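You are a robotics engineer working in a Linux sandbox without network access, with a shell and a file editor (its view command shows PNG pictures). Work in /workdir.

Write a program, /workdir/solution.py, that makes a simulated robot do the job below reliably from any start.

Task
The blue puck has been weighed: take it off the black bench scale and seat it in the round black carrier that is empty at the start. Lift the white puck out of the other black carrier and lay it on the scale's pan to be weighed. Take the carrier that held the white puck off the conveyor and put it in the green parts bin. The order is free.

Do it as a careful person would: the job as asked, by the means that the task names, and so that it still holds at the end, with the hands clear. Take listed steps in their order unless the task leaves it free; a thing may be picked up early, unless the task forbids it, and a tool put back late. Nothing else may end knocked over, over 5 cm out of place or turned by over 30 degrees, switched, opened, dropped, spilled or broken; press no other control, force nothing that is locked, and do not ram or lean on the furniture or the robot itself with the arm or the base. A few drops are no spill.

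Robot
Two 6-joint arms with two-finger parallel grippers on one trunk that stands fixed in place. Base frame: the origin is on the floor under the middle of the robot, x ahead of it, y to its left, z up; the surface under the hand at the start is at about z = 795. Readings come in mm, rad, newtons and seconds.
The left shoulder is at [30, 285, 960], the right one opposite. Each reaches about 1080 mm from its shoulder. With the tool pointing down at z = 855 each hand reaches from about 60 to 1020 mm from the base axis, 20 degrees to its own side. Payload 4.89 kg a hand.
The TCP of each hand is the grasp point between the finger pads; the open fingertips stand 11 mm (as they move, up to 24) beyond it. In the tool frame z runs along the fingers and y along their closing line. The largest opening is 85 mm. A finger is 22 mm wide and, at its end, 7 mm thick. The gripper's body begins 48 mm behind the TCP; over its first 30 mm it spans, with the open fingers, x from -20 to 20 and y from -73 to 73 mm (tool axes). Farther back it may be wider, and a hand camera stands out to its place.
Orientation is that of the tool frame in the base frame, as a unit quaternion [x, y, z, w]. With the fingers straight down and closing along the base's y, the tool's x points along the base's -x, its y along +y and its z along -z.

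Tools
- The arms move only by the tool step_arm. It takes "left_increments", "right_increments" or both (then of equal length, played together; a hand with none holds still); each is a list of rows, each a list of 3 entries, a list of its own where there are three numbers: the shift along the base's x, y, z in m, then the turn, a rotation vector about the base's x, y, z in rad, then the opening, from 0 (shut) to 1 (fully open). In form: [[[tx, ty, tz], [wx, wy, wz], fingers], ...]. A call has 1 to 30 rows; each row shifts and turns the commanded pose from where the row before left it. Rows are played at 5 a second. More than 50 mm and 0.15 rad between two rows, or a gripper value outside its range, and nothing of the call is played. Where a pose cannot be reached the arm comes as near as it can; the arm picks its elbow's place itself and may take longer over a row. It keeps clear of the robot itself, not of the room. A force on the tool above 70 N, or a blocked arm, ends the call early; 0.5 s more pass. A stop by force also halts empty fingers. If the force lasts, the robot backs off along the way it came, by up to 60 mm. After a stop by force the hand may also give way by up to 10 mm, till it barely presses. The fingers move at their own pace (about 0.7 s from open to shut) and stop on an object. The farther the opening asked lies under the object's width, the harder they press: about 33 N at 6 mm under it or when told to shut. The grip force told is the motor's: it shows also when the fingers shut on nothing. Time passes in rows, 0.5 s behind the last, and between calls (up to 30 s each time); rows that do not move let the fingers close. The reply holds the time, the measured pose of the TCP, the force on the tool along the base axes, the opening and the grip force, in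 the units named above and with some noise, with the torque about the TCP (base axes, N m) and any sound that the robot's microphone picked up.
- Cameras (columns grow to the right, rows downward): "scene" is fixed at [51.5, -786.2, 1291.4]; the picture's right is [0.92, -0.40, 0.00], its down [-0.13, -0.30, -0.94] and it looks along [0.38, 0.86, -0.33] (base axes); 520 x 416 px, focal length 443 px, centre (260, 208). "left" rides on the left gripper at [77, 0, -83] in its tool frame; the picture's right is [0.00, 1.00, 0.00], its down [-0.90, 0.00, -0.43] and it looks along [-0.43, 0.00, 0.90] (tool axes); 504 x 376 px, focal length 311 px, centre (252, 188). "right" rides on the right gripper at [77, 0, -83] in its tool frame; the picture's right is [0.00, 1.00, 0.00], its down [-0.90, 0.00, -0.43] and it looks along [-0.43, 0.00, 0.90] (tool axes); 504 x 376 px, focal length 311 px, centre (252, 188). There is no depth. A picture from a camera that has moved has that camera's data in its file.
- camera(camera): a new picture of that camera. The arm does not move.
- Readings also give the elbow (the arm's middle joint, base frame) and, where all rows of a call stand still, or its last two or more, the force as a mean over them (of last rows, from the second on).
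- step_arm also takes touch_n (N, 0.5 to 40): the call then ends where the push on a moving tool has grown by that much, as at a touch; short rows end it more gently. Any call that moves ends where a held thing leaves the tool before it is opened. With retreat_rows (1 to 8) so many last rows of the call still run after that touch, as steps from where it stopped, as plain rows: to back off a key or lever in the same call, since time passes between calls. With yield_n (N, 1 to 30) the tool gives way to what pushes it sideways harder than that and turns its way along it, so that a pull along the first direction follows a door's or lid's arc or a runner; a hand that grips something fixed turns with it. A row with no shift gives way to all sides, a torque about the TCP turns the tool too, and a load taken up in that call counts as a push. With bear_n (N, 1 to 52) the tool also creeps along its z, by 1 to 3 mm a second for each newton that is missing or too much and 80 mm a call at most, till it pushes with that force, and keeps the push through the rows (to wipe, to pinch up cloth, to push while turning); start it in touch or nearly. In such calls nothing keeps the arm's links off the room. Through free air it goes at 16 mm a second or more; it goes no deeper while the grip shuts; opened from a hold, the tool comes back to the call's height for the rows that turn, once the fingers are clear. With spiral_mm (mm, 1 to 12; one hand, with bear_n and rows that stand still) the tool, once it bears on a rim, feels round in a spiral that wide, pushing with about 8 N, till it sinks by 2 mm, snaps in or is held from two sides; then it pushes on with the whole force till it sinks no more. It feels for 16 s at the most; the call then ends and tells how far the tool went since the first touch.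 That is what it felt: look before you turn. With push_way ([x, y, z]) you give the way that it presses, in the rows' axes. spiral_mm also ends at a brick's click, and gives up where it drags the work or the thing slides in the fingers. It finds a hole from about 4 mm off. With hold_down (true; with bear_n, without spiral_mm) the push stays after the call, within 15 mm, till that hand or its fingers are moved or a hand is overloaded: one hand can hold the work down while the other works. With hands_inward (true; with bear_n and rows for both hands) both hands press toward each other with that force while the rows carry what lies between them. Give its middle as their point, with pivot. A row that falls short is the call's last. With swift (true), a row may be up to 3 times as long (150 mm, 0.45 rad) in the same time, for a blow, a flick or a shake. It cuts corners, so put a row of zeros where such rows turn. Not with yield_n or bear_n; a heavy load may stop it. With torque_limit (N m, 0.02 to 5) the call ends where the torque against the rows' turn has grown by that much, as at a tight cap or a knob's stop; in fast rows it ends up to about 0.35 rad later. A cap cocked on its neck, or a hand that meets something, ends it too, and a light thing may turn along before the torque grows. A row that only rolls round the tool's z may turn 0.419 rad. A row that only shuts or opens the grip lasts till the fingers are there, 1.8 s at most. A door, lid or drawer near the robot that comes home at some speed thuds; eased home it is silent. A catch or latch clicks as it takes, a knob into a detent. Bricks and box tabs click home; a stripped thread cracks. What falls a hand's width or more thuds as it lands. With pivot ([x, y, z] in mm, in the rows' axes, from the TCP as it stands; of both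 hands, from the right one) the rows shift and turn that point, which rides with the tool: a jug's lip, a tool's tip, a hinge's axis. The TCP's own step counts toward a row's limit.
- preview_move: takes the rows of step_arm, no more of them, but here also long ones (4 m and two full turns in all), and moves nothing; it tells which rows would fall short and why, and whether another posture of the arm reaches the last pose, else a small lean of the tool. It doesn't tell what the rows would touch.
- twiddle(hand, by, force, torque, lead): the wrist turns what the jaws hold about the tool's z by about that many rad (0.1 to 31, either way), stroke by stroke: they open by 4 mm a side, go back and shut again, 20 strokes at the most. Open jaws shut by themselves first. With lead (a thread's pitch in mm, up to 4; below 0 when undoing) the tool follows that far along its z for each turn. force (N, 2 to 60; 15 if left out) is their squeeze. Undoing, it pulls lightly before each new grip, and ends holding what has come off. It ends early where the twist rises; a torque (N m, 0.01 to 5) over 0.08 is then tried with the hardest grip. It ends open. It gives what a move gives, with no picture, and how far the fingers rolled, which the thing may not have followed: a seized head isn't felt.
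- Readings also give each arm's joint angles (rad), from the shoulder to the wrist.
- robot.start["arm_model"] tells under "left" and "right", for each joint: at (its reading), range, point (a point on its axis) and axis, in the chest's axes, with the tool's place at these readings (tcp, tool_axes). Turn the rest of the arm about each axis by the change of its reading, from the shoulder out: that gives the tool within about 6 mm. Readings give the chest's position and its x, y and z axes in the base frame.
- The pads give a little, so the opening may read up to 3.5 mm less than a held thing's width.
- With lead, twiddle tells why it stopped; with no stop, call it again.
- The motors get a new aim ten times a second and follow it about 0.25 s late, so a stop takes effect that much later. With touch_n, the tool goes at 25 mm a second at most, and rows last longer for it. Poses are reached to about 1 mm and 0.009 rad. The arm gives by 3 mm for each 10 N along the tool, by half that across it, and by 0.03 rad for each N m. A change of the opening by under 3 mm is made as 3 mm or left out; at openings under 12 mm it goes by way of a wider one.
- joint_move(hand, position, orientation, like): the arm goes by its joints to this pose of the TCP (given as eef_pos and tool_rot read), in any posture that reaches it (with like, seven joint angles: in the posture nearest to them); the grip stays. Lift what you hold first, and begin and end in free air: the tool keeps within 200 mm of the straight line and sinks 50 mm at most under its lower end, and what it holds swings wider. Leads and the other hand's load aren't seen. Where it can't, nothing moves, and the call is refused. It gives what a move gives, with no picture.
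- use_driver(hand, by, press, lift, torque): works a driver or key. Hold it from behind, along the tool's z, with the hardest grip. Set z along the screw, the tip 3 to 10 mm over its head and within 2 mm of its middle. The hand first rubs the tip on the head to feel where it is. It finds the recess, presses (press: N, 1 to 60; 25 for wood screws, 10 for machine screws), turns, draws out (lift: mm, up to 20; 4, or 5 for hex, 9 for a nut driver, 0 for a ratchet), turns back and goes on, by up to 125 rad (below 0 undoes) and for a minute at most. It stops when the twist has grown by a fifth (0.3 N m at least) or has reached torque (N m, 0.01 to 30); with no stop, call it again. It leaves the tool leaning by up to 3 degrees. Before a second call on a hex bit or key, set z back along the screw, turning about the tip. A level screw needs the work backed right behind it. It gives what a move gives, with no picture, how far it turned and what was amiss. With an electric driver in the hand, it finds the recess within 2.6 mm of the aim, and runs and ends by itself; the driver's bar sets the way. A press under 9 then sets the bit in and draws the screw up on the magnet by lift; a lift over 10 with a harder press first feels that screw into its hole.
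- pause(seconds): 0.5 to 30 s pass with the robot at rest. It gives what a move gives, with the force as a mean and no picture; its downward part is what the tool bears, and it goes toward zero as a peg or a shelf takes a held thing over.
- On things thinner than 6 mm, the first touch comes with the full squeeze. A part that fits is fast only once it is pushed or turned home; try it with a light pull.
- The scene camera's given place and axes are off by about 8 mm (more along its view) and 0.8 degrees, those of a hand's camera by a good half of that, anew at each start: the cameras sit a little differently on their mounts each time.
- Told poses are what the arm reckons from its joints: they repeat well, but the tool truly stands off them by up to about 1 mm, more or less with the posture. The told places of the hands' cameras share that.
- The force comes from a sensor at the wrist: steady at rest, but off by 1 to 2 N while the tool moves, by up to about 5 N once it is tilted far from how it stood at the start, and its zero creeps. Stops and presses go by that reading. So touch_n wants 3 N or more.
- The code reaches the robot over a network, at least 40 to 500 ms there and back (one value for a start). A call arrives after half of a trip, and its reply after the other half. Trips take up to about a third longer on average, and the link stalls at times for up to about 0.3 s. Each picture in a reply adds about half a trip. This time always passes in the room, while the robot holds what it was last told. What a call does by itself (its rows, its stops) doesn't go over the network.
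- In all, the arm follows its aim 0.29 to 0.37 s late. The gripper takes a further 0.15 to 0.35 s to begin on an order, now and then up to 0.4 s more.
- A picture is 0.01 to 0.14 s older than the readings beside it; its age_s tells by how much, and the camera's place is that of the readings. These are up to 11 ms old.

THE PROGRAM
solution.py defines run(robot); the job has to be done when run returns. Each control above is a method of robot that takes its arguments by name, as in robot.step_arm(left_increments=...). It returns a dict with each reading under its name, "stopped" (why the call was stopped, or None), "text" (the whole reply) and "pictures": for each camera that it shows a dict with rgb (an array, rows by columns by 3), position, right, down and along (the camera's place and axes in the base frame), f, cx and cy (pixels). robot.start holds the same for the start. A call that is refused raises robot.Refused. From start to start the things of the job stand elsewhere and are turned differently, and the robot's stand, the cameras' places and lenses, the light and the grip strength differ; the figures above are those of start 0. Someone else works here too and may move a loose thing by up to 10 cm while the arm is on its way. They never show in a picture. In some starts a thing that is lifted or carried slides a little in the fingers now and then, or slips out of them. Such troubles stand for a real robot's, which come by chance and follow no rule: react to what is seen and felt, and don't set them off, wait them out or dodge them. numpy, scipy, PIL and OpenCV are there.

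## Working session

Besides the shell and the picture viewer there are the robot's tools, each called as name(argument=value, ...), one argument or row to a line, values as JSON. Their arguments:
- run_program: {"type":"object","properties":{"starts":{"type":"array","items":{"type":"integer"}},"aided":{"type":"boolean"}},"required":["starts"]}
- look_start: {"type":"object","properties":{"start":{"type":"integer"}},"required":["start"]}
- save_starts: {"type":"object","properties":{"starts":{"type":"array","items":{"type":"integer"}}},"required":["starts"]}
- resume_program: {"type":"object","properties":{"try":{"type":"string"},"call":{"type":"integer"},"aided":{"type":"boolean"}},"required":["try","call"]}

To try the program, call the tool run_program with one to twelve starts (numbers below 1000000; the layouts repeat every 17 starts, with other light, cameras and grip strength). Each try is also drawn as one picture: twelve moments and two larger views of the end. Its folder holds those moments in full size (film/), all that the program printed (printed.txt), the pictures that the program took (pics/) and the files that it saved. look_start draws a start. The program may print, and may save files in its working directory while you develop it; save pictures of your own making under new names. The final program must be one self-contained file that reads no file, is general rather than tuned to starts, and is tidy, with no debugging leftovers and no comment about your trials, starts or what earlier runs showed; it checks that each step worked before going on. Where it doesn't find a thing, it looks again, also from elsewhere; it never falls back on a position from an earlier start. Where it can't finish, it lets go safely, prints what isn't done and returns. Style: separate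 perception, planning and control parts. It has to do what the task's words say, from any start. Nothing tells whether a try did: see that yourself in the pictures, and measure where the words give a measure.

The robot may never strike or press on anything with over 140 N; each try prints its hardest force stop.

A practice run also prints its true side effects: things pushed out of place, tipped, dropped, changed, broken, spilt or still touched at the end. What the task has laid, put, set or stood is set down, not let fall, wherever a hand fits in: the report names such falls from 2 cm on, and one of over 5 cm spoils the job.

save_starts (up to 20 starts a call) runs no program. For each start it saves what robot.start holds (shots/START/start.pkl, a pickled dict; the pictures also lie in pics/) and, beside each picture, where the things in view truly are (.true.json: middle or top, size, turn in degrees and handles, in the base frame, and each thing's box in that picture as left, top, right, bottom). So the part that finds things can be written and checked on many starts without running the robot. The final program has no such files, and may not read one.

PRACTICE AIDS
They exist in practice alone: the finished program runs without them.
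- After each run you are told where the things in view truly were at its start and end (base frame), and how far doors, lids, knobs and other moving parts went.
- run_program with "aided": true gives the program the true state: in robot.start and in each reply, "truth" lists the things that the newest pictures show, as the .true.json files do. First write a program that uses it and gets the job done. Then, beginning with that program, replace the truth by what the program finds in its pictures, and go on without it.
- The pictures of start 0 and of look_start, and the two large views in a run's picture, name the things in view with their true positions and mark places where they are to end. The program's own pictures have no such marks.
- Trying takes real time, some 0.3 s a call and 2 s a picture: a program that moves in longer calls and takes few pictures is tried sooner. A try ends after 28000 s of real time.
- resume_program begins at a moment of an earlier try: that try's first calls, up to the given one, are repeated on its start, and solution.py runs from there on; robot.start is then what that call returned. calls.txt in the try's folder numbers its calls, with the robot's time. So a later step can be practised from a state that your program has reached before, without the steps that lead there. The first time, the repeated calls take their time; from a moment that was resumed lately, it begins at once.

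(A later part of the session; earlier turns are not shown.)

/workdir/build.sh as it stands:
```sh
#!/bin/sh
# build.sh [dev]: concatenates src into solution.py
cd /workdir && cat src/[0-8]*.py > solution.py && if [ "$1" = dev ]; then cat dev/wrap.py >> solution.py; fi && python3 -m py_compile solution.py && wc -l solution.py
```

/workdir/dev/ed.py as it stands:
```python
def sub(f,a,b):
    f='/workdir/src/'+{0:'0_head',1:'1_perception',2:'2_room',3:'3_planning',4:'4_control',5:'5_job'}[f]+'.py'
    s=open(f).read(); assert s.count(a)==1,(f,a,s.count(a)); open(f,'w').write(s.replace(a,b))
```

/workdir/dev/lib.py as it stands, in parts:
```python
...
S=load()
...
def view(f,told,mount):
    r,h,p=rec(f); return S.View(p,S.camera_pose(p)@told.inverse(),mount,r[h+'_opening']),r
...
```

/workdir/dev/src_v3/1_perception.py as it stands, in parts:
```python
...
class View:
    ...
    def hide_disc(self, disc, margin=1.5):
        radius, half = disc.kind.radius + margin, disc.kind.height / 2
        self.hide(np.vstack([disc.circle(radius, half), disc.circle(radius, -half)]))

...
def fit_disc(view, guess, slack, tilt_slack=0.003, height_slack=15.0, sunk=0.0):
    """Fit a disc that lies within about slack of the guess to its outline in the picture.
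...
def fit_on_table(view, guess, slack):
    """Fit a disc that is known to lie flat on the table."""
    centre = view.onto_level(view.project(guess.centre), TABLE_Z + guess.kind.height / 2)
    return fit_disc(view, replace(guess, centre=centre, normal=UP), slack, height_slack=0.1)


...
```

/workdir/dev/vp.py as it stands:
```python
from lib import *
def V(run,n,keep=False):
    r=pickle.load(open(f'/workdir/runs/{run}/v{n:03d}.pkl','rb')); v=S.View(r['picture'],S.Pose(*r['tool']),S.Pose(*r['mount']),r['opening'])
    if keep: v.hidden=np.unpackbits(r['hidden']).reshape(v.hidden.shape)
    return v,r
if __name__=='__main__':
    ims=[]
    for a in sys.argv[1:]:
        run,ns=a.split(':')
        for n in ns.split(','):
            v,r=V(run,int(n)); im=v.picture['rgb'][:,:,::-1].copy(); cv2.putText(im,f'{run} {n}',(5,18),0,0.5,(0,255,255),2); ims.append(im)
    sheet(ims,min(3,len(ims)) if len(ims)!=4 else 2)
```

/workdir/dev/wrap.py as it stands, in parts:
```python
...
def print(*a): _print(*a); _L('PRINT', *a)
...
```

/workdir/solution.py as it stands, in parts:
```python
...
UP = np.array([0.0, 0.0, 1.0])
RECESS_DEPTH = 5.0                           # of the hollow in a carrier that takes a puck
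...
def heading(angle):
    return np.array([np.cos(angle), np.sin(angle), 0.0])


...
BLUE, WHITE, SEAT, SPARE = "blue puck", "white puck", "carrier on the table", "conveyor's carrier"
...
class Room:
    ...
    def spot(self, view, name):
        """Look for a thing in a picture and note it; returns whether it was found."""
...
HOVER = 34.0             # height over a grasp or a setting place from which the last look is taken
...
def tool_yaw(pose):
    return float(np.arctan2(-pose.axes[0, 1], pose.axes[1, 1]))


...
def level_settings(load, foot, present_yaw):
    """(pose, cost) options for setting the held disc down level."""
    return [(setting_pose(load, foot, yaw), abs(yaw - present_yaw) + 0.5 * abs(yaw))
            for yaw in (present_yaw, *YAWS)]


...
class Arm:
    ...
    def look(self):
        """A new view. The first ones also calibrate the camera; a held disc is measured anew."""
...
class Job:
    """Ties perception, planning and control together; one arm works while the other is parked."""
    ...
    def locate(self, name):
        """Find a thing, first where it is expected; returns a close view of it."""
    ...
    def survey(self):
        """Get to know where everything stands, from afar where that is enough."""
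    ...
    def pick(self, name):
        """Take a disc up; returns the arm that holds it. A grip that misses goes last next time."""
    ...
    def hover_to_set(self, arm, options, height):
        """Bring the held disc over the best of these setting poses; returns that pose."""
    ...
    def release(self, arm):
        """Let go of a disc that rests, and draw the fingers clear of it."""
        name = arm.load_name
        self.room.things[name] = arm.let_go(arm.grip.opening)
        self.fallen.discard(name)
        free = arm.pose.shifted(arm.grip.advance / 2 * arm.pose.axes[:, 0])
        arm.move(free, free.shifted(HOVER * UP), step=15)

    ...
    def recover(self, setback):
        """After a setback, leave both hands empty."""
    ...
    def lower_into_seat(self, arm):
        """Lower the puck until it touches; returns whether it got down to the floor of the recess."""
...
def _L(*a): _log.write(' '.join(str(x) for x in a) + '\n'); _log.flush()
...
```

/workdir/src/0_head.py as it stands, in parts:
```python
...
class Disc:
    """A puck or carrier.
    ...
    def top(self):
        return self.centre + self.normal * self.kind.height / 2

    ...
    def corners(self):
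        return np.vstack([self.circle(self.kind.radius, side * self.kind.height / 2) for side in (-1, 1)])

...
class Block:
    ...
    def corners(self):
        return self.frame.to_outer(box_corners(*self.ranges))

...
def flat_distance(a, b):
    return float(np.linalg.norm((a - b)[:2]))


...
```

```bash
cd /workdir/dev; cat t6.py | head -50; cat lib.py | head -40
```

```text
from vp import *
import re
# shows_black_in_bin and is_seated over logged pictures
out=[]
for f in sorted(glob.glob('/workdir/runs/0[01][89]_*/v*.pkl'))+sorted(glob.glob('/workdir/runs/022*/v*.pkl')):
    run,n=f.split('/')[-2],int(f[-7:-4])
    if run.startswith('009'): continue
    v,r=V(run,n); T=r['truth']
    if r['opening']<84: continue
    b=[t for t in T if t['name']=='parts bin']; K=[t for t in T if t['name']=='puck carrier']; P=[t for t in T if t['name']=='puck']
    if b and abs(v.tool.origin[2]-1188)<15 and np.linalg.norm(v.tool.origin[:2]+[40,0]-b[0]['centre'][:2])<25:
        fr=S.find_bin(v)
        if fr is None: print(run,n,'no bin'); continue
        inside=any(np.linalg.norm(np.array(k['centre'][:2])-b[0]['centre'][:2])<70 for k in K)
        got=S.shows_black_in_bin(v,fr); out.append(('bin',inside,bool(got)))
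        if got!=inside: print(run,n,'bin',inside,got)
    for k in K:
        for p in P:
            d=np.linalg.norm(np.array(k['centre'][:2])-p['centre'][:2])
            if d<20 and k['centre'][2]<810 and 950<v.tool.origin[2]<1000 and np.linalg.norm(v.tool.origin[:2]-p['centre'][:2])<30:
                room=S.Room(); room.things[S.SEAT]=S.Disc(S.CARRIER,np.array(k['centre'])+[.5,.5,0],S.UP); room.things[S.BLUE]=S.Disc(S.BLUE_PUCK,np.array(p['centre'])+[.5,.5,0],S.UP)
                if not room.spot(v,S.BLUE): print(run,n,'no blue'); continue
                got=S.is_seated(v,room.things[S.BLUE],room.things[S.SEAT]); true=p['tilt']<1 and p['centre'][2]<813.5
                out.append(('seat',true,bool(got)))
                if got!=true or not true: print(run,n,'seat',true,got,p['centre'],p['tilt'],k['centre'])
import collections; print(collections.Counter(out))
import sys,glob,pickle,json,numpy as np,cv2,types
def load(parts=None):
    src=''.join(open(f).read() for f in sorted(glob.glob('/workdir/src/[0-8]*.py')))
    m=types.ModuleType('sol'); sys.modules['sol']=m; exec(compile(src,'sol','exec'),m.__dict__); return m
S=load()
from scipy.spatial.transform import Rotation as Rot
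def rec(f):
    r=pickle.load(open(f,'rb')); h=f[:-4].split('_')[-1]; return r,h,r['pictures'][h]
def toolpose(r,h): return S.Pose(np.array(r[h+'_eef_pos']),Rot.from_quat(r[h+'_tool_rot']).as_matrix())
def told_mount(run,h):
    ms=[]
    for f in sorted(glob.glob(f'{run}/p*_{h}.pkl')):
        r,h,p=rec(f); ms.append(toolpose(r,h).inverse()@S.camera_pose(p))
    return S.Pose(np.median([m.origin for m in ms],0),Rot.from_matrix([m.axes for m in ms]).mean().as_matrix())
def view(f,told,mount):
    r,h,p=rec(f); return S.View(p,S.camera_pose(p)@told.inverse(),mount,r[h+'_opening']),r
def truth_discs(r):
    out=[];n=0
    for t in r.get('truth',[]):
        if t['name']=='puck': out.append(('puck',np.array(t['centre'],float),t['tilt'],t))
        if t['name'] in('puck carrier','carrier') and 'centre' in t: out.append(('carrier',np.array(t['centre'],float),t['tilt'],t))
    return out
def draw(v,discs,tag=''):
    im=v.picture['rgb'][:,:,::-1].copy(); im[v.hidden>0]=im[v.hidden>0]//2+np.array([40,0,40],np.uint8)
    for d in discs:
        px,n,sh=S.disc_outline(v,d)
        for q in px[sh]: cv2.circle(im,tuple(np.round(q).astype(int).tolist()),1,{'blue puck':(0,255,255),'white puck':(0,0,255),'carrier':(0,255,0)}[d.kind.name],-1)
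    cv2.putText(im,tag,(5,18),0,0.5,(0,255,255),2); return im
def sheet(ims,cols=3,name='/workdir/dev/z.png',k=1):
    ims=list(ims)
    while len(ims)%cols: ims.append(ims[0]*0)
    im=np.vstack([np.hstack(ims[i:i+cols]) for i in range(0,len(ims),cols)])
    cv2.imwrite(name,cv2.resize(im,None,fx=k,fy=k,interpolation=cv2.INTER_AREA if k<1 else cv2.INTER_CUBIC))
```

```bash
cd /workdir/dev; cat vp.py | head -20; cat > t8.py <<'EOF'
from vp import *
import re
def measure(view,puck,carrier):
    puck = S.fit_disc(view, puck, slack=3, tilt_slack=0.05, sunk=S.RECESS_DEPTH)
    view.hide_disc(puck)
    carrier = S.fit_on_table(view, carrier, slack=4)
    rise = puck.top[2] - puck.kind.height - (carrier.top[2] - S.RECESS_DEPTH)
    return S.flat_distance(puck.centre, carrier.centre), rise, np.degrees(puck.tilt), carrier.support, (puck.centre-carrier.centre)[:2]
for d in sorted(g for r in sys.argv[1:] for g in glob.glob(f'/workdir/runs/{r}_*')):
    run=d.split('/')[-1]; L=open(d+'/log.txt').read().split('\n'); seat=None; line=run
    for i,l in enumerate(L):
        m=re.match(r'\s+spot carrier on the table \[(.*?)\]',l)
        if m: seat=np.array(eval(m[1]))
        m=re.match(r'\s+spot blue puck \[(.*?)\]',l)
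        if m and seat is not None:
            p=np.array(eval(m[1]))
            if np.linalg.norm((p-seat)[:2])<20:
                n=int(L[i-1].split()[2]); v,r=V(run,n)
                a=measure(v,S.Disc(S.BLUE_PUCK,p,S.UP),S.Disc(S.CARRIER,seat,S.UP))
                line+=f' | z{v.tool.origin[2]:.0f} off{a[0]:.1f} ({a[4][0]:.1f}) rise{a[1]:.1f} t{a[2]:.1f} s{a[3]:.2f}'
    print(line)
EOF
python3 t8.py 019 024 026
```

```text
from lib import *
def V(run,n,keep=False):
    r=pickle.load(open(f'/workdir/runs/{run}/v{n:03d}.pkl','rb')); v=S.View(r['picture'],S.Pose(*r['tool']),S.Pose(*r['mount']),r['opening'])
    if keep: v.hidden=np.unpackbits(r['hidden']).reshape(v.hidden.shape)
    return v,r
if __name__=='__main__':
    ims=[]
    for a in sys.argv[1:]:
        run,ns=a.split(':')
        for n in ns.split(','):
            v,r=V(run,int(n)); im=v.picture['rgb'][:,:,::-1].copy(); cv2.putText(im,f'{run} {n}',(5,18),0,0.5,(0,255,255),2); ims.append(im)
    sheet(ims,min(3,len(ims)) if len(ims)!=4 else 2)
019_start11 | z977 off1.2 (-1.2) rise1.3 t1.1 s1.00 | z980 off1.5 (-1.5) rise2.1 t1.3 s0.99
019_start12 | z971 off1.0 (-0.7) rise0.4 t0.3 s1.00 | z974 off0.9 (-0.5) rise-0.1 t0.3 s1.00
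019_start13 | z980 off0.3 (0.0) rise-0.1 t0.6 s1.00 | z979 off0.3 (-0.0) rise0.0 t1.6 s1.00
019_start14 | z974 off1.0 (-0.8) rise0.6 t0.8 s1.00 | z977 off0.9 (-0.6) rise0.3 t0.5 s1.00
019_start16 | z980 off0.7 (-0.6) rise0.1 t0.7 s1.00 | z982 off0.4 (-0.4) rise-0.4 t0.1 s1.00
019_start17 | z977 off0.2 (0.1) rise-0.0 t1.1 s1.00 | z976 off0.2 (0.2) rise-0.2 t1.3 s1.00
019_start18 | z984 off0.3 (-0.2) rise1.5 t0.7 s1.00 | z987 off0.3 (-0.2) rise1.6 t0.7 s1.00
019_start19 | z980 off0.8 (-0.5) rise1.0 t0.9 s1.00 | z984 off1.2 (-1.0) rise1.9 t1.1 s1.00
019_start20 | z982 off0.5 (0.1) rise1.0 t0.8 s1.00 | z984 off0.4 (-0.1) rise1.5 t0.5 s1.00
019_start21 | z987 off1.7 (-1.7) rise0.3 t1.0 s1.00 | z989 off1.3 (-1.3) rise-0.2 t0.4 s1.00
019_start22 | z980 off0.6 (0.1) rise0.7 t0.5 s1.00 | z981 off0.6 (0.1) rise0.8 t0.8 s1.00
019_start23 | z978 off0.6 (-0.6) rise0.4 t1.1 s1.00 | z980 off0.6 (-0.6) rise0.5 t0.9 s1.00
024_start24 | z968 off0.6 (-0.2) rise0.6 t0.7 s1.00 | z972 off0.6 (-0.2) rise0.6 t0.3 s1.00
024_start25 | z978 off0.1 (0.1) rise0.5 t0.6 s1.00 | z979 off0.1 (0.1) rise0.6 t1.0 s1.00
024_start26 | z981 off1.0 (-0.8) rise1.6 t0.3 s1.00 | z985 off0.9 (-0.8) rise1.6 t0.2 s1.00
024_start27 | z988 off0.6 (0.5) rise0.0 t0.6 s1.00 | z990 off0.7 (0.6) rise-0.3 t0.2 s1.00
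024_start28 | z982 off0.2 (-0.2) rise0.3 t1.2 s1.00 | z985 off0.3 (-0.3) rise0.6 t0.6 s1.00
024_start29 | z976 off1.2 (-1.2) rise-0.9 t0.8 s1.00 | z976 off1.4 (-1.4) rise-0.4 t0.5 s1.00
024_start30 | z982 off1.0 (-1.0) rise1.2 t0.8 s1.00 | z984 off0.9 (-0.9) rise1.1 t0.5 s1.00
024_start31 | z973 off0.8 (-0.8) rise0.3 t1.3 s1.00 | z974 off0.8 (-0.8) rise0.3 t0.9 s1.00
024_start32 | z985 off1.4 (-1.3) rise0.5 t1.1 s1.00 | z987 off1.2 (-1.1) rise0.1 t0.6 s1.00
024_start33 | z974 off0.5 (0.5) rise-2.0 t0.7 s1.00 | z973 off0.5 (0.4) rise-1.9 t0.9 s1.00
024_start34 | z975 off1.1 (-1.1) rise-0.8 t1.4 s1.00 | z974 off1.1 (-1.0) rise-1.2 t0.8 s1.00
024_start35 | z978 off0.3 (-0.3) rise-0.1 t1.0 s1.00 | z979 off0.4 (-0.3) rise-0.0 t0.9 s1.00
026_start36 | z978 off0.7 (-0.7) rise0.1 t0.5 s1.00 | z979 off0.6 (-0.6) rise-0.1 t0.4 s1.00
026_start37 | z975 off0.9 (-0.3) rise1.3 t0.4 s1.00 | z977 off0.9 (-0.3) rise1.5 t0.2 s1.00
026_start38 | z976 off0.1 (0.1) rise-0.8 t0.2 s1.00 | z976 off0.0 (-0.0) rise-0.4 t0.6 s1.00
026_start39 | z978 off0.6 (-0.6) rise0.1 t0.4 s1.00 | z980 off0.7 (-0.7) rise0.1 t1.0 s1.00
026_start40 | z974 off0.5 (-0.4) rise1.1 t0.4 s1.00 | z976 off0.6 (-0.6) rise1.2 t1.4 s1.00
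026_start41 | z975 off1.0 (-1.0) rise0.9 t1.1 s1.00 | z978 off0.9 (-0.9) rise0.8 t0.6 s1.00
026_start42 | z989 off1.3 (-1.0) rise-0.4 t0.8 s1.00 | z992 off1.4 (-1.1) rise0.0 t0.9 s1.00
026_start43 | z975 off0.3 (0.2) rise0.0 t0.6 s1.00 | z975 off0.4 (0.3) rise-0.1 t0.2 s1.00
026_start44 | z976 off0.5 (-0.4) rise0.2 t0.4 s1.00 | z977 off0.7 (-0.6) rise0.5 t0.6 s1.00
026_start45 | z980 off1.3 (-1.2) rise1.6 t0.5 s1.00 | z981 off1.4 (-1.3) rise1.9 t1.0 s1.00 | z861 off1.6 (-1.6) rise0.4 t2.2 s1.00 | z978 off0.2 (-0.1) rise1.0 t0.9 s1.00 | z978 off0.2 (-0.1) rise1.1 t1.1 s1.00
026_start46 | z978 off1.1 (-1.1) rise1.1 t1.0 s1.00 | z981 off1.0 (-0.9) rise0.9 t0.5 s1.00
026_start47 | z975 off0.4 (-0.3) rise0.3 t0.9 s1.00 | z976 off0.5 (-0.3) rise0.3 t0.3 s1.00
```

```bash
cd /workdir/dev; cat res.sh; cat > z.py <<'EOF'
from ed import sub
sub(5, "CLOSE_LOOK = {BLUE: 250.0,", "CLOSE_LOOK = {BLUE: 170.0,")
EOF
python3 z.py; cd ..; ./build.sh dev; cat >> solution.py <<'EOF'
def _measure(view, puck, carrier):
    puck = fit_disc(view, puck, slack=3, tilt_slack=0.05, sunk=RECESS_DEPTH)
    view.hide_disc(puck)
    carrier = fit_on_table(view, carrier, slack=4)
    rise = puck.top[2] - puck.kind.height - (carrier.top[2] - RECESS_DEPTH)
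    return f'off {flat_distance(puck.centre, carrier.centre):.1f} rise {rise:.1f} tilt {np.degrees(puck.tilt):.1f} sup {carrier.support:.2f}'
def _experiment(robot):
    job = Job(robot); room = job.room
    job.survey(); job.locate(SEAT); job.locate(BLUE)
    rng = np.random.default_rng(int(abs(room.things[SEAT].centre[0]) * 10))
    for off in (0, 2.6, 3.5, 1.0):
        try:
            arm = job.pick(BLUE)
            exp = room.things[SEAT]
            job.hover_to_set(arm, level_settings(arm.load, exp.top - RECESS_DEPTH * UP, tool_yaw(arm.pose)), HOVER)
            room.spot(arm.look(), SEAT)
            keep = room.things[SEAT]
            room.things[SEAT] = replace(keep, centre=keep.centre + off * heading(rng.uniform(0, 6.28)))
            felt = job.lower_into_seat(arm)
            room.things[SEAT] = keep
            job.release(arm)
            job.locate(SEAT); v = job.locate(BLUE)
            T = [t for t in robot.truth if t['name'] == 'puck' and t['centre'][2] < 900][0]
            _L('EXP', off, 'felt', felt, 'true z', T['centre'][2], 'tilt', T['tilt'], _measure(v, room.things[BLUE], room.things[SEAT]))
        except Setback as s:
            job.recover(s); job.locate(BLUE)
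_run = _experiment
EOF
```

```text
#!/bin/sh
# res.sh Wx Wy < body : dev build whose run resumes with a known conveyor anchor; body uses job, room
cd /workdir; ./build.sh dev >/dev/null
printf '\n\ndef run(robot):\n  try:\n    job = Job(_Proxy(robot).resumed()); room = job.room; room.conveyor = on_table(%s, %s, 0)\n' $1 $2 >> solution.py
sed 's/^/    /' >> solution.py
printf '  except Exception: print(_tb.format_exc()[-900:])\n' >> solution.py
python3 -m py_compile solution.py
1490 solution.py
```

run_program(
  starts=[45,33,11,26],
  aided=true,
)

```text
start 45: the program ran to its end; ended at 130 s after 111 calls; force stops 0; side effects: none; picture: runs/027_start45/film.png
truly, at the start (base frame, mm): puck middle [488.0, -135.0, 822.0], turned -90.0 degrees; carrier top [504.0, -310.0, 803.0], turned 121.0 degrees; puck middle [796.0, 114.0, 963.0], turned -90.0 degrees; bench scale pan top [488.0, -135.0, 813.0], turned -90.0 degrees; puck carrier middle [796.0, 114.0, 952.0], turned -90.0 degrees; good bin top [411.0, 295.0, 799.0], turned 46.0 degrees; parts bin middle [411.0, 295.0, 857.0], turned 46.0 degrees; start button middle [689.0, -355.0, 874.0], slid to -0.0 (shut 0.0, open 4.0); puck carrier middle [504.0, -310.0, 801.0], turned 121.0 degrees; bench scale tare button middle [384.0, -190.0, 814.0], slid to -0.0 (shut 0.0, open 2.0); bench scale middle [470.0, -135.0, 804.0], turned -90.0 degrees; stop button middle [689.0, -417.0, 874.0], slid to -0.0 (shut 0.0, open 4.0)
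truly, at the end (base frame, mm): puck middle [503.0, -311.0, 812.0], turned -93.0 degrees; carrier top [504.0, -310.0, 803.0], turned 121.0 degrees; puck middle [796.0, 114.0, 963.0], turned -90.0 degrees; puck carrier middle [796.0, 114.0, 952.0], turned -90.0 degrees; puck carrier middle [504.0, -310.0, 801.0], turned 121.0 degrees; start button middle [689.0, -355.0, 874.0], slid to -0.0 (shut 0.0, open 4.0); stop button middle [689.0, -417.0, 874.0], slid to -0.0 (shut 0.0, open 4.0); bench scale middle [470.0, -135.0, 804.0], turned -90.0 degrees; bench scale tare button middle [384.0, -190.0, 814.0], slid to -0.0 (shut 0.0, open 2.0); direction switch middle [790.0, -370.0, 881.0], turned to -30.0 degrees (shut -30.0, open 30.0); parts bin middle [411.0, 295.0, 857.0], turned 46.0 degrees
truly, parts that move: start button slides from 0 (shut) to 4 (open) mm: -0 at the start, -0 to -0 on the way, -0 at the end; bench scale tare button slides from 0 (shut) to 2 (open) mm: -0 at the start, -0 to -0 on the way, -0 at the end; stop button slides from 0 (shut) to 4 (open) mm: -0 at the start, -0 to -0 on the way, -0 at the end; jog button slides from 0 (shut) to 4 (open) mm: -0 at the start, -0 to -0 on the way, -0 at the end; read button slides from 0 (shut) to 4 (open) mm: -0 at the start, -0 to -0 on the way, -0 at the end; direction switch turns from -30 (shut) to 30 (open) degrees: -30 at the start, -30 to -30 on the way, -30 at the end; camera hold switch turns from -30 (shut) to 30 (open) degrees: -30 at the start, -30 to -30 on the way, -30 at the end; emergency stop knob slides from 0 (shut) to 8 (open) mm: 0 at the start, 0 to 0 on the way, 0 at the end

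start 33: the program ran to its end; ended at 125 s after 110 calls; force stops 0; side effects: none; picture: runs/027_start33/film.png
truly, at the start (base frame, mm): puck middle [488.0, -135.0, 822.0], turned -90.0 degrees; carrier top [423.0, -389.0, 803.0], turned 54.0 degrees; puck middle [796.0, 114.0, 963.0], turned -90.0 degrees; bench scale pan top [488.0, -135.0, 813.0], turned -90.0 degrees; puck carrier middle [796.0, 114.0, 952.0], turned -90.0 degrees; start button middle [689.0, -355.0, 874.0], slid to -0.0 (shut 0.0, open 4.0); parts bin middle [304.0, 110.0, 857.0], turned -143.0 degrees; bench scale tare button middle [384.0, -190.0, 814.0], slid to -0.0 (shut 0.0, open 2.0); stop button middle [689.0, -417.0, 874.0], slid to -0.0 (shut 0.0, open 4.0); bench scale middle [470.0, -135.0, 804.0], turned -90.0 degrees; puck carrier middle [423.0, -389.0, 801.0], turned 54.0 degrees; reset button middle [689.0, -479.0, 874.0], slid to -0.0 (shut 0.0, open 4.0); direction switch middle [790.0, -370.0, 881.0], turned to -30.0 degrees (shut -30.0, open 30.0)
truly, at the end (base frame, mm): puck middle [423.0, -388.0, 812.0], turned -90.0 degrees; carrier top [423.0, -387.0, 803.0], turned 54.0 degrees; puck middle [796.0, 114.0, 963.0], turned -90.0 degrees; bench scale pan top [488.0, -135.0, 813.0], turned -90.0 degrees; puck carrier middle [796.0, 114.0, 952.0], turned -90.0 degrees; puck carrier middle [423.0, -387.0, 801.0], turned 54.0 degrees; stop button middle [689.0, -417.0, 874.0], slid to -0.0 (shut 0.0, open 4.0); reset button middle [689.0, -479.0, 874.0], slid to -0.0 (shut 0.0, open 4.0); bench scale middle [470.0, -135.0, 804.0], turned -90.0 degrees; jog button middle [689.0, -541.0, 874.0], slid to -0.0 (shut 0.0, open 4.0); read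 button middle [689.0, -603.0, 874.0], slid to -0.0 (shut 0.0, open 4.0); direction switch middle [790.0, -370.0, 881.0], turned to -30.0 degrees (shut -30.0, open 30.0); camera hold switch middle [790.0, -465.0, 881.0], turned to -30.0 degrees (shut -30.0, open 30.0); zero button middle [689.0, -665.0, 874.0], slid to -0.0 (shut 0.0, open 4.0); speed dial middle [790.0, -560.0, 881.0], turned to 0.0 degrees (shut -60.0, open 60.0); emergency stop knob middle [765.0, -652.0, 901.0], slid to 0.0 (shut 0.0, open 8.0)
truly, parts that move: start button slides from 0 (shut) to 4 (open) mm: -0 at the start, -0 to -0 on the way, -0 at the end; bench scale tare button slides from 0 (shut) to 2 (open) mm: -0 at the start, -0 to -0 on the way, -0 at the end; stop button slides from 0 (shut) to 4 (open) mm: -0 at the start, -0 to -0 on the way, -0 at the end; reset button slides from 0 (shut) to 4 (open) mm: -0 at the start, -0 to -0 on the way, -0 at the end; direction switch turns from -30 (shut) to 30 (open) degrees: -30 at the start, -30 to -30 on the way, -30 at the end; jog button slides from 0 (shut) to 4 (open) mm: -0 at the start, -0 to -0 on the way, -0 at the end; read button slides from 0 (shut) to 4 (open) mm: -0 at the start, -0 to -0 on the way, -0 at the end; camera hold switch turns from -30 (shut) to 30 (open) degrees: -30 at the start, -30 to -30 on the way, -30 at the end

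start 11: the program ran to its end; ended at 154 s after 110 calls; force stops 0; side effects: none; picture: runs/027_start11/film.png
truly, at the start (base frame, mm): puck middle [488.0, -135.0, 822.0], turned -90.0 degrees; carrier top [504.0, -310.0, 803.0], turned 121.0 degrees; puck middle [796.0, 114.0, 963.0], turned -90.0 degrees; bench scale pan top [488.0, -135.0, 813.0], turned -90.0 degrees; puck carrier middle [796.0, 114.0, 952.0], turned -90.0 degrees; good bin top [411.0, 295.0, 799.0], turned 46.0 degrees; start button middle [689.0, -355.0, 874.0], slid to -0.0 (shut 0.0, open 4.0); stop button middle [689.0, -417.0, 874.0], slid to -0.0 (shut 0.0, open 4.0); reset button middle [689.0, -479.0, 874.0], slid to -0.0 (shut 0.0, open 4.0); direction switch middle [790.0, -370.0, 881.0], turned to -30.0 degrees (shut -30.0, open 30.0); jog button middle [689.0, -541.0, 874.0], slid to -0.0 (shut 0.0, open 4.0); camera hold switch middle [790.0, -465.0, 881.0], turned to -30.0 degrees (shut -30.0, open 30.0); parts bin middle [411.0, 295.0, 857.0], turned 46.0 degrees; puck carrier middle [504.0, -310.0, 801.0], turned 121.0 degrees; read button middle [689.0, -603.0, 874.0], slid to -0.0 (shut 0.0, open 4.0); speed dial middle [790.0, -560.0, 881.0], turned to 0.0 degrees (shut -60.0, open 60.0)
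truly, at the end (base frame, mm): puck middle [504.0, -310.0, 812.0], turned -90.0 degrees; carrier top [504.0, -310.0, 803.0], turned 121.0 degrees; puck middle [796.0, 114.0, 963.0], turned -90.0 degrees; bench scale pan top [488.0, -135.0, 813.0], turned -90.0 degrees; puck carrier middle [796.0, 114.0, 952.0], turned -90.0 degrees; puck carrier middle [504.0, -310.0, 801.0], turned 121.0 degrees; start button middle [689.0, -355.0, 874.0], slid to -0.0 (shut 0.0, open 4.0); stop button middle [689.0, -417.0, 874.0], slid to -0.0 (shut 0.0, open 4.0); bench scale middle [470.0, -135.0, 804.0], turned -90.0 degrees; parts bin middle [411.0, 295.0, 857.0], turned 46.0 degrees
truly, parts that move: start button slides from 0 (shut) to 4 (open) mm: -0 at the start, -0 to -0 on the way, -0 at the end; stop button slides from 0 (shut) to 4 (open) mm: -0 at the start, -0 to -0 on the way, -0 at the end; reset button slides from 0 (shut) to 4 (open) mm: -0 at the start, -0 to -0 on the way, -0 at the end; direction switch turns from -30 (shut) to 30 (open) degrees: -30 at the start, -30 to -30 on the way, -30 at the end; jog button slides from 0 (shut) to 4 (open) mm: -0 at the start, -0 to -0 on the way, -0 at the end; camera hold switch turns from -30 (shut) to 30 (open) degrees: -30 at the start, -30 to -30 on the way, -30 at the end; read button slides from 0 (shut) to 4 (open) mm: -0 at the start, -0 to -0 on the way, -0 at the end; speed dial turns from -60 (shut) to 60 (open) degrees: 0 at the start, 0 to 0 on the way, 0 at the end

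start 26: the program ran to its end; ended at 120 s after 113 calls; force stops 0; side effects: none; picture: runs/027_start26/film.png
truly, at the start (base frame, mm): puck middle [538.0, -135.0, 822.0], turned -90.0 degrees; carrier top [523.0, -397.0, 803.0], turned 95.0 degrees; puck middle [846.0, 114.0, 963.0], turned -90.0 degrees; bench scale pan top [538.0, -135.0, 813.0], turned -90.0 degrees; puck carrier middle [846.0, 114.0, 952.0], turned -90.0 degrees; good bin top [384.0, 289.0, 799.0], turned -122.0 degrees; parts bin middle [384.0, 289.0, 857.0], turned -122.0 degrees; bench scale tare button middle [434.0, -190.0, 814.0], slid to -0.0 (shut 0.0, open 2.0); bench scale middle [520.0, -135.0, 804.0], turned -90.0 degrees
truly, at the end (base frame, mm): puck middle [522.0, -396.0, 812.0], turned -88.0 degrees; carrier top [523.0, -397.0, 803.0], turned 95.0 degrees; puck middle [846.0, 114.0, 963.0], turned -90.0 degrees; bench scale pan top [538.0, -135.0, 813.0], turned -90.0 degrees; puck carrier middle [846.0, 114.0, 952.0], turned -90.0 degrees; good bin top [384.0, 289.0, 799.0], turned -122.0 degrees; puck carrier middle [523.0, -397.0, 801.0], turned 95.0 degrees; bench scale middle [520.0, -135.0, 804.0], turned -90.0 degrees; direction switch middle [840.0, -370.0, 881.0], turned to -30.0 degrees (shut -30.0, open 30.0); camera hold switch middle [840.0, -465.0, 881.0], turned to -30.0 degrees (shut -30.0, open 30.0); speed dial middle [840.0, -560.0, 881.0], turned to 0.0 degrees (shut -60.0, open 60.0); emergency stop knob middle [815.0, -652.0, 901.0], slid to 0.0 (shut 0.0, open 8.0); ring gauge middle [605.0, -770.0, 802.0], turned -90.0 degrees; parts bin middle [384.0, 289.0, 857.0], turned -122.0 degrees; main switch middle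 [897.0, -652.0, 881.0], turned to 0.0 degrees (shut -90.0, open 0.0)
truly, parts that move: bench scale tare button slides from 0 (shut) to 2 (open) mm: -0 at the start, -0 to -0 on the way, -0 at the end; stop button slides from 0 (shut) to 4 (open) mm: -0 at the start, -0 to -0 on the way, -0 at the end; start button slides from 0 (shut) to 4 (open) mm: -0 at the start, -0 to -0 on the way, -0 at the end; read button slides from 0 (shut) to 4 (open) mm: -0 at the start, -0 to -0 on the way, -0 at the end; direction switch turns from -30 (shut) to 30 (open) degrees: -30 at the start, -30 to -30 on the way, -30 at the end; camera hold switch turns from -30 (shut) to 30 (open) degrees: -30 at the start, -30 to -30 on the way, -30 at the end; emergency stop knob slides from 0 (shut) to 8 (open) mm: 0 at the start, 0 to 0 on the way, 0 at the end; reset button slides from 0 (shut) to 4 (open) mm: -0 at the start, -0 to -0 on the way, -0 at the end
```

```bash
cd /workdir; grep -h "EXP\|PRINT\|None" runs/027_*/log.txt | cut -c1-150
```

```text
EXP 0 felt True true z 812.0 tilt 0 off 0.6 rise -0.3 tilt 1.1 sup 1.00
EXP 2.6 felt False true z 815.0 tilt 5 off 1.8 rise 3.0 tilt 3.5 sup 1.00
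EXP 3.5 felt False true z 816.0 tilt 5 off 2.9 rise 3.4 tilt 3.4 sup 1.00
EXP 1.0 felt True true z 812.0 tilt 0 off 0.7 rise -0.2 tilt 1.0 sup 1.00
EXP 0 felt True true z 812.0 tilt 0 off 0.2 rise -0.2 tilt 1.1 sup 1.00
EXP 2.6 felt False true z 816.0 tilt 5 off 2.7 rise 3.2 tilt 3.4 sup 1.00
EXP 3.5 felt False true z 816.0 tilt 5 off 3.8 rise 3.2 tilt 4.3 sup 1.00
EXP 1.0 felt False true z 812.0 tilt 0 off 1.1 rise -0.2 tilt 1.3 sup 1.00
EXP 0 felt True true z 812.0 tilt 0 off 0.8 rise -1.8 tilt 1.3 sup 1.00
EXP 2.6 felt False true z 815.0 tilt 4 off 1.6 rise 1.3 tilt 3.8 sup 1.00
EXP 3.5 felt False true z 816.0 tilt 5 off 3.2 rise 1.6 tilt 3.2 sup 1.00
EXP 1.0 felt False true z 812.0 tilt 0 off 1.4 rise -1.8 tilt 1.0 sup 1.00
EXP 0 felt True true z 812.0 tilt 0 off 0.3 rise -0.2 tilt 1.0 sup 1.00
EXP 2.6 felt False true z 815.0 tilt 4 off 2.0 rise 2.8 tilt 2.2 sup 1.00
EXP 3.5 felt False true z 816.0 tilt 5 off 3.1 rise 3.1 tilt 2.7 sup 1.00
EXP 1.0 felt True true z 812.0 tilt 0 off 1.5 rise 0.1 tilt 1.2 sup 1.00
```

```bash
cd /workdir/dev; cat > t9.py <<'EOF'
from vp import *
import re
def measure(view,puck,carrier,ts):
    puck = S.fit_disc(view, puck, slack=3, tilt_slack=ts, sunk=S.RECESS_DEPTH)
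    view.hide_disc(puck)
    c0 = S.fit_on_table(view, carrier, slack=4)
    c1 = S.fit_disc(view, c0, slack=3)
    f=lambda c:(S.flat_distance(puck.centre, c.centre), puck.top[2] - puck.kind.height - (c.top[2] - S.RECESS_DEPTH))
    return *f(c0),*f(c1),np.degrees(puck.tilt),*np.degrees(puck.normal[:2]),c1.support
for d in sorted(g for r in sys.argv[1:] for g in glob.glob(f'/workdir/runs/{r}_*')):
    run=d.split('/')[-1]; L=open(d+'/log.txt').read().split('\n'); seat=None
    for i,l in enumerate(L):
        m=re.match(r'\s+spot carrier on the table \[(.*?)\]',l)
        if m: seat=np.array(eval(m[1]))
        m=re.match(r'\s+spot blue puck \[(.*?)\]',l)
        if m and seat is not None:
            p=np.array(eval(m[1]))
            if np.linalg.norm((p-seat)[:2])<20:
                n=int(L[i-1].split()[2]); v,r=V(run,n)
                if v.tool.origin[2]<885: continue
                T=[t for t in r['truth'] if t['name']=='puck' and t['centre'][2]<820]
                a=measure(v,S.Disc(S.BLUE_PUCK,p,S.UP),S.Disc(S.CARRIER,seat,S.UP),0.05)
                print(run,n,'BAD ' if T and T[0]['tilt']>1 else 'ok  ','z%.0f'%v.tool.origin[2],'abs %.1f %.1f  rel %.1f %.1f  tilt %.1f (%.1f %.1f) s %.2f'%a)
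EOF
python3 t9.py 027; python3 t9.py 019 024 026 | awk '{print $9, $10, $12}' | python3 -c "
import sys,numpy as np
a=np.array([[float(x) for x in l.split()] for l in sys.stdin]); print(len(a), a.mean(0), a.std(0), a.min(0), a.max(0), np.sort(a[:,0]+a[:,1])[-6:])"
```

```text
027_start11 10 ok   z899 abs 0.6 -0.3  rel 0.6 0.1  tilt 1.1 (-1.0 0.3) s 1.00
027_start11 14 BAD  z903 abs 1.8 3.0  rel 1.8 3.5  tilt 3.4 (-3.0 1.6) s 1.00
027_start11 18 BAD  z905 abs 2.9 3.4  rel 2.9 3.9  tilt 3.4 (-3.1 -1.4) s 1.00
027_start11 22 ok   z900 abs 0.7 -0.2  rel 0.7 0.2  tilt 1.0 (-1.0 0.2) s 1.00
027_start26 11 ok   z903 abs 0.2 -0.3  rel 0.2 -0.2  tilt 1.0 (-1.0 0.3) s 1.00
027_start26 15 BAD  z908 abs 2.7 3.2  rel 2.7 3.0  tilt 3.4 (-0.1 -3.4) s 1.00
027_start26 19 BAD  z909 abs 3.8 3.3  rel 3.8 3.4  tilt 4.3 (-2.1 3.8) s 1.00
027_start26 23 ok   z906 abs 1.1 -0.1  rel 1.1 -0.1  tilt 1.0 (-1.0 0.1) s 1.00
027_start33 10 ok   z897 abs 0.8 -1.8  rel 0.8 -1.9  tilt 1.4 (-1.3 -0.3) s 1.00
027_start33 14 BAD  z902 abs 1.6 1.2  rel 1.6 1.3  tilt 3.9 (-3.4 -1.9) s 1.00
027_start33 18 BAD  z902 abs 3.2 1.6  rel 3.2 1.4  tilt 3.2 (1.7 -2.8) s 1.00
027_start33 22 ok   z900 abs 1.5 -1.8  rel 1.5 -1.8  tilt 1.0 (-0.9 -0.3) s 1.00
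027_start45 11 ok   z901 abs 0.3 -0.2  rel 0.3 -0.1  tilt 1.0 (-1.0 0.1) s 1.00
027_start45 15 BAD  z904 abs 2.0 2.7  rel 2.0 2.4  tilt 2.2 (1.0 1.9) s 1.00
027_start45 19 BAD  z905 abs 3.2 3.2  rel 3.2 3.0  tilt 2.8 (1.7 2.3) s 1.00
027_start45 23 ok   z900 abs 1.5 0.2  rel 1.5 -0.0  tilt 1.1 (-1.1 0.4) s 1.00
74 [0.76081081 0.57702703 0.72837838] [0.41159465 1.13286855 0.33832667] [ 0.1 -2.2  0.1] [1.8 3.5 1.6] [3.5 3.6 3.7 3.9 4.9 5.3]
```

```bash
cd /workdir/dev; cat > z.py <<'EOF'
from ed import sub
sub(2, '''    """Whether the puck lies in the carrier's recess; caught on the rim it is higher and off centre."""
''', '''    """Whether the puck lies in the carrier's recess; caught on the rim it is off centre and juts up."""
''')
sub(2, '''    rise = puck.top[2] - puck.kind.height - (carrier.top[2] - RECESS_DEPTH)
    return carrier.support > 0.6 and flat_distance(puck.centre, carrier.centre) + max(rise, 0) < 3.6
''', '''    jut = puck.corners[:, 2].max() - (carrier.top[2] - RECESS_DEPTH + puck.kind.height)
    return carrier.support > 0.6 and flat_distance(puck.centre, carrier.centre) + jut < 4.5
''')
EOF
python3 z.py; cat > t9.py <<'EOF'
from vp import *
import re
def measure(view,puck,carrier):
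    puck = S.fit_disc(view, puck, slack=3, tilt_slack=0.05, sunk=S.RECESS_DEPTH)
    view.hide_disc(puck)
    carrier = S.fit_on_table(view, carrier, slack=4)
    return S.flat_distance(puck.centre, carrier.centre)+puck.corners[:, 2].max() - (carrier.top[2] - S.RECESS_DEPTH + puck.kind.height)
out={True:[],False:[]}
for d in sorted(g for r in sys.argv[1:] for g in glob.glob(f'/workdir/runs/{r}_*')):
    run=d.split('/')[-1]; L=open(d+'/log.txt').read().split('\n'); seat=None
    for i,l in enumerate(L):
        m=re.match(r'\s+spot carrier on the table \[(.*?)\]',l)
        if m: seat=np.array(eval(m[1]))
        m=re.match(r'\s+spot blue puck \[(.*?)\]',l)
        if m and seat is not None:
            p=np.array(eval(m[1]))
            if np.linalg.norm((p-seat)[:2])<20:
                n=int(L[i-1].split()[2]); v,r=V(run,n)
                if v.tool.origin[2]<885: continue
                T=[t for t in r['truth'] if t['name']=='puck' and t['centre'][2]<820]
                out[not(T and T[0]['tilt']>1)].append(round(measure(v,S.Disc(S.BLUE_PUCK,p,S.UP),S.Disc(S.CARRIER,seat,S.UP)),1))
print('seated',np.sort(out[True])); print('not',np.sort(out[False]))
EOF
python3 t9.py 027; cd ..; ./build.sh dev
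```

```text
seated [-0.   0.3  0.6  0.7  0.9  1.1  1.6  2.5]
not [5.4 6.2 6.9 7.  8.2 8.2 8.6 9.9]
1490 solution.py
```

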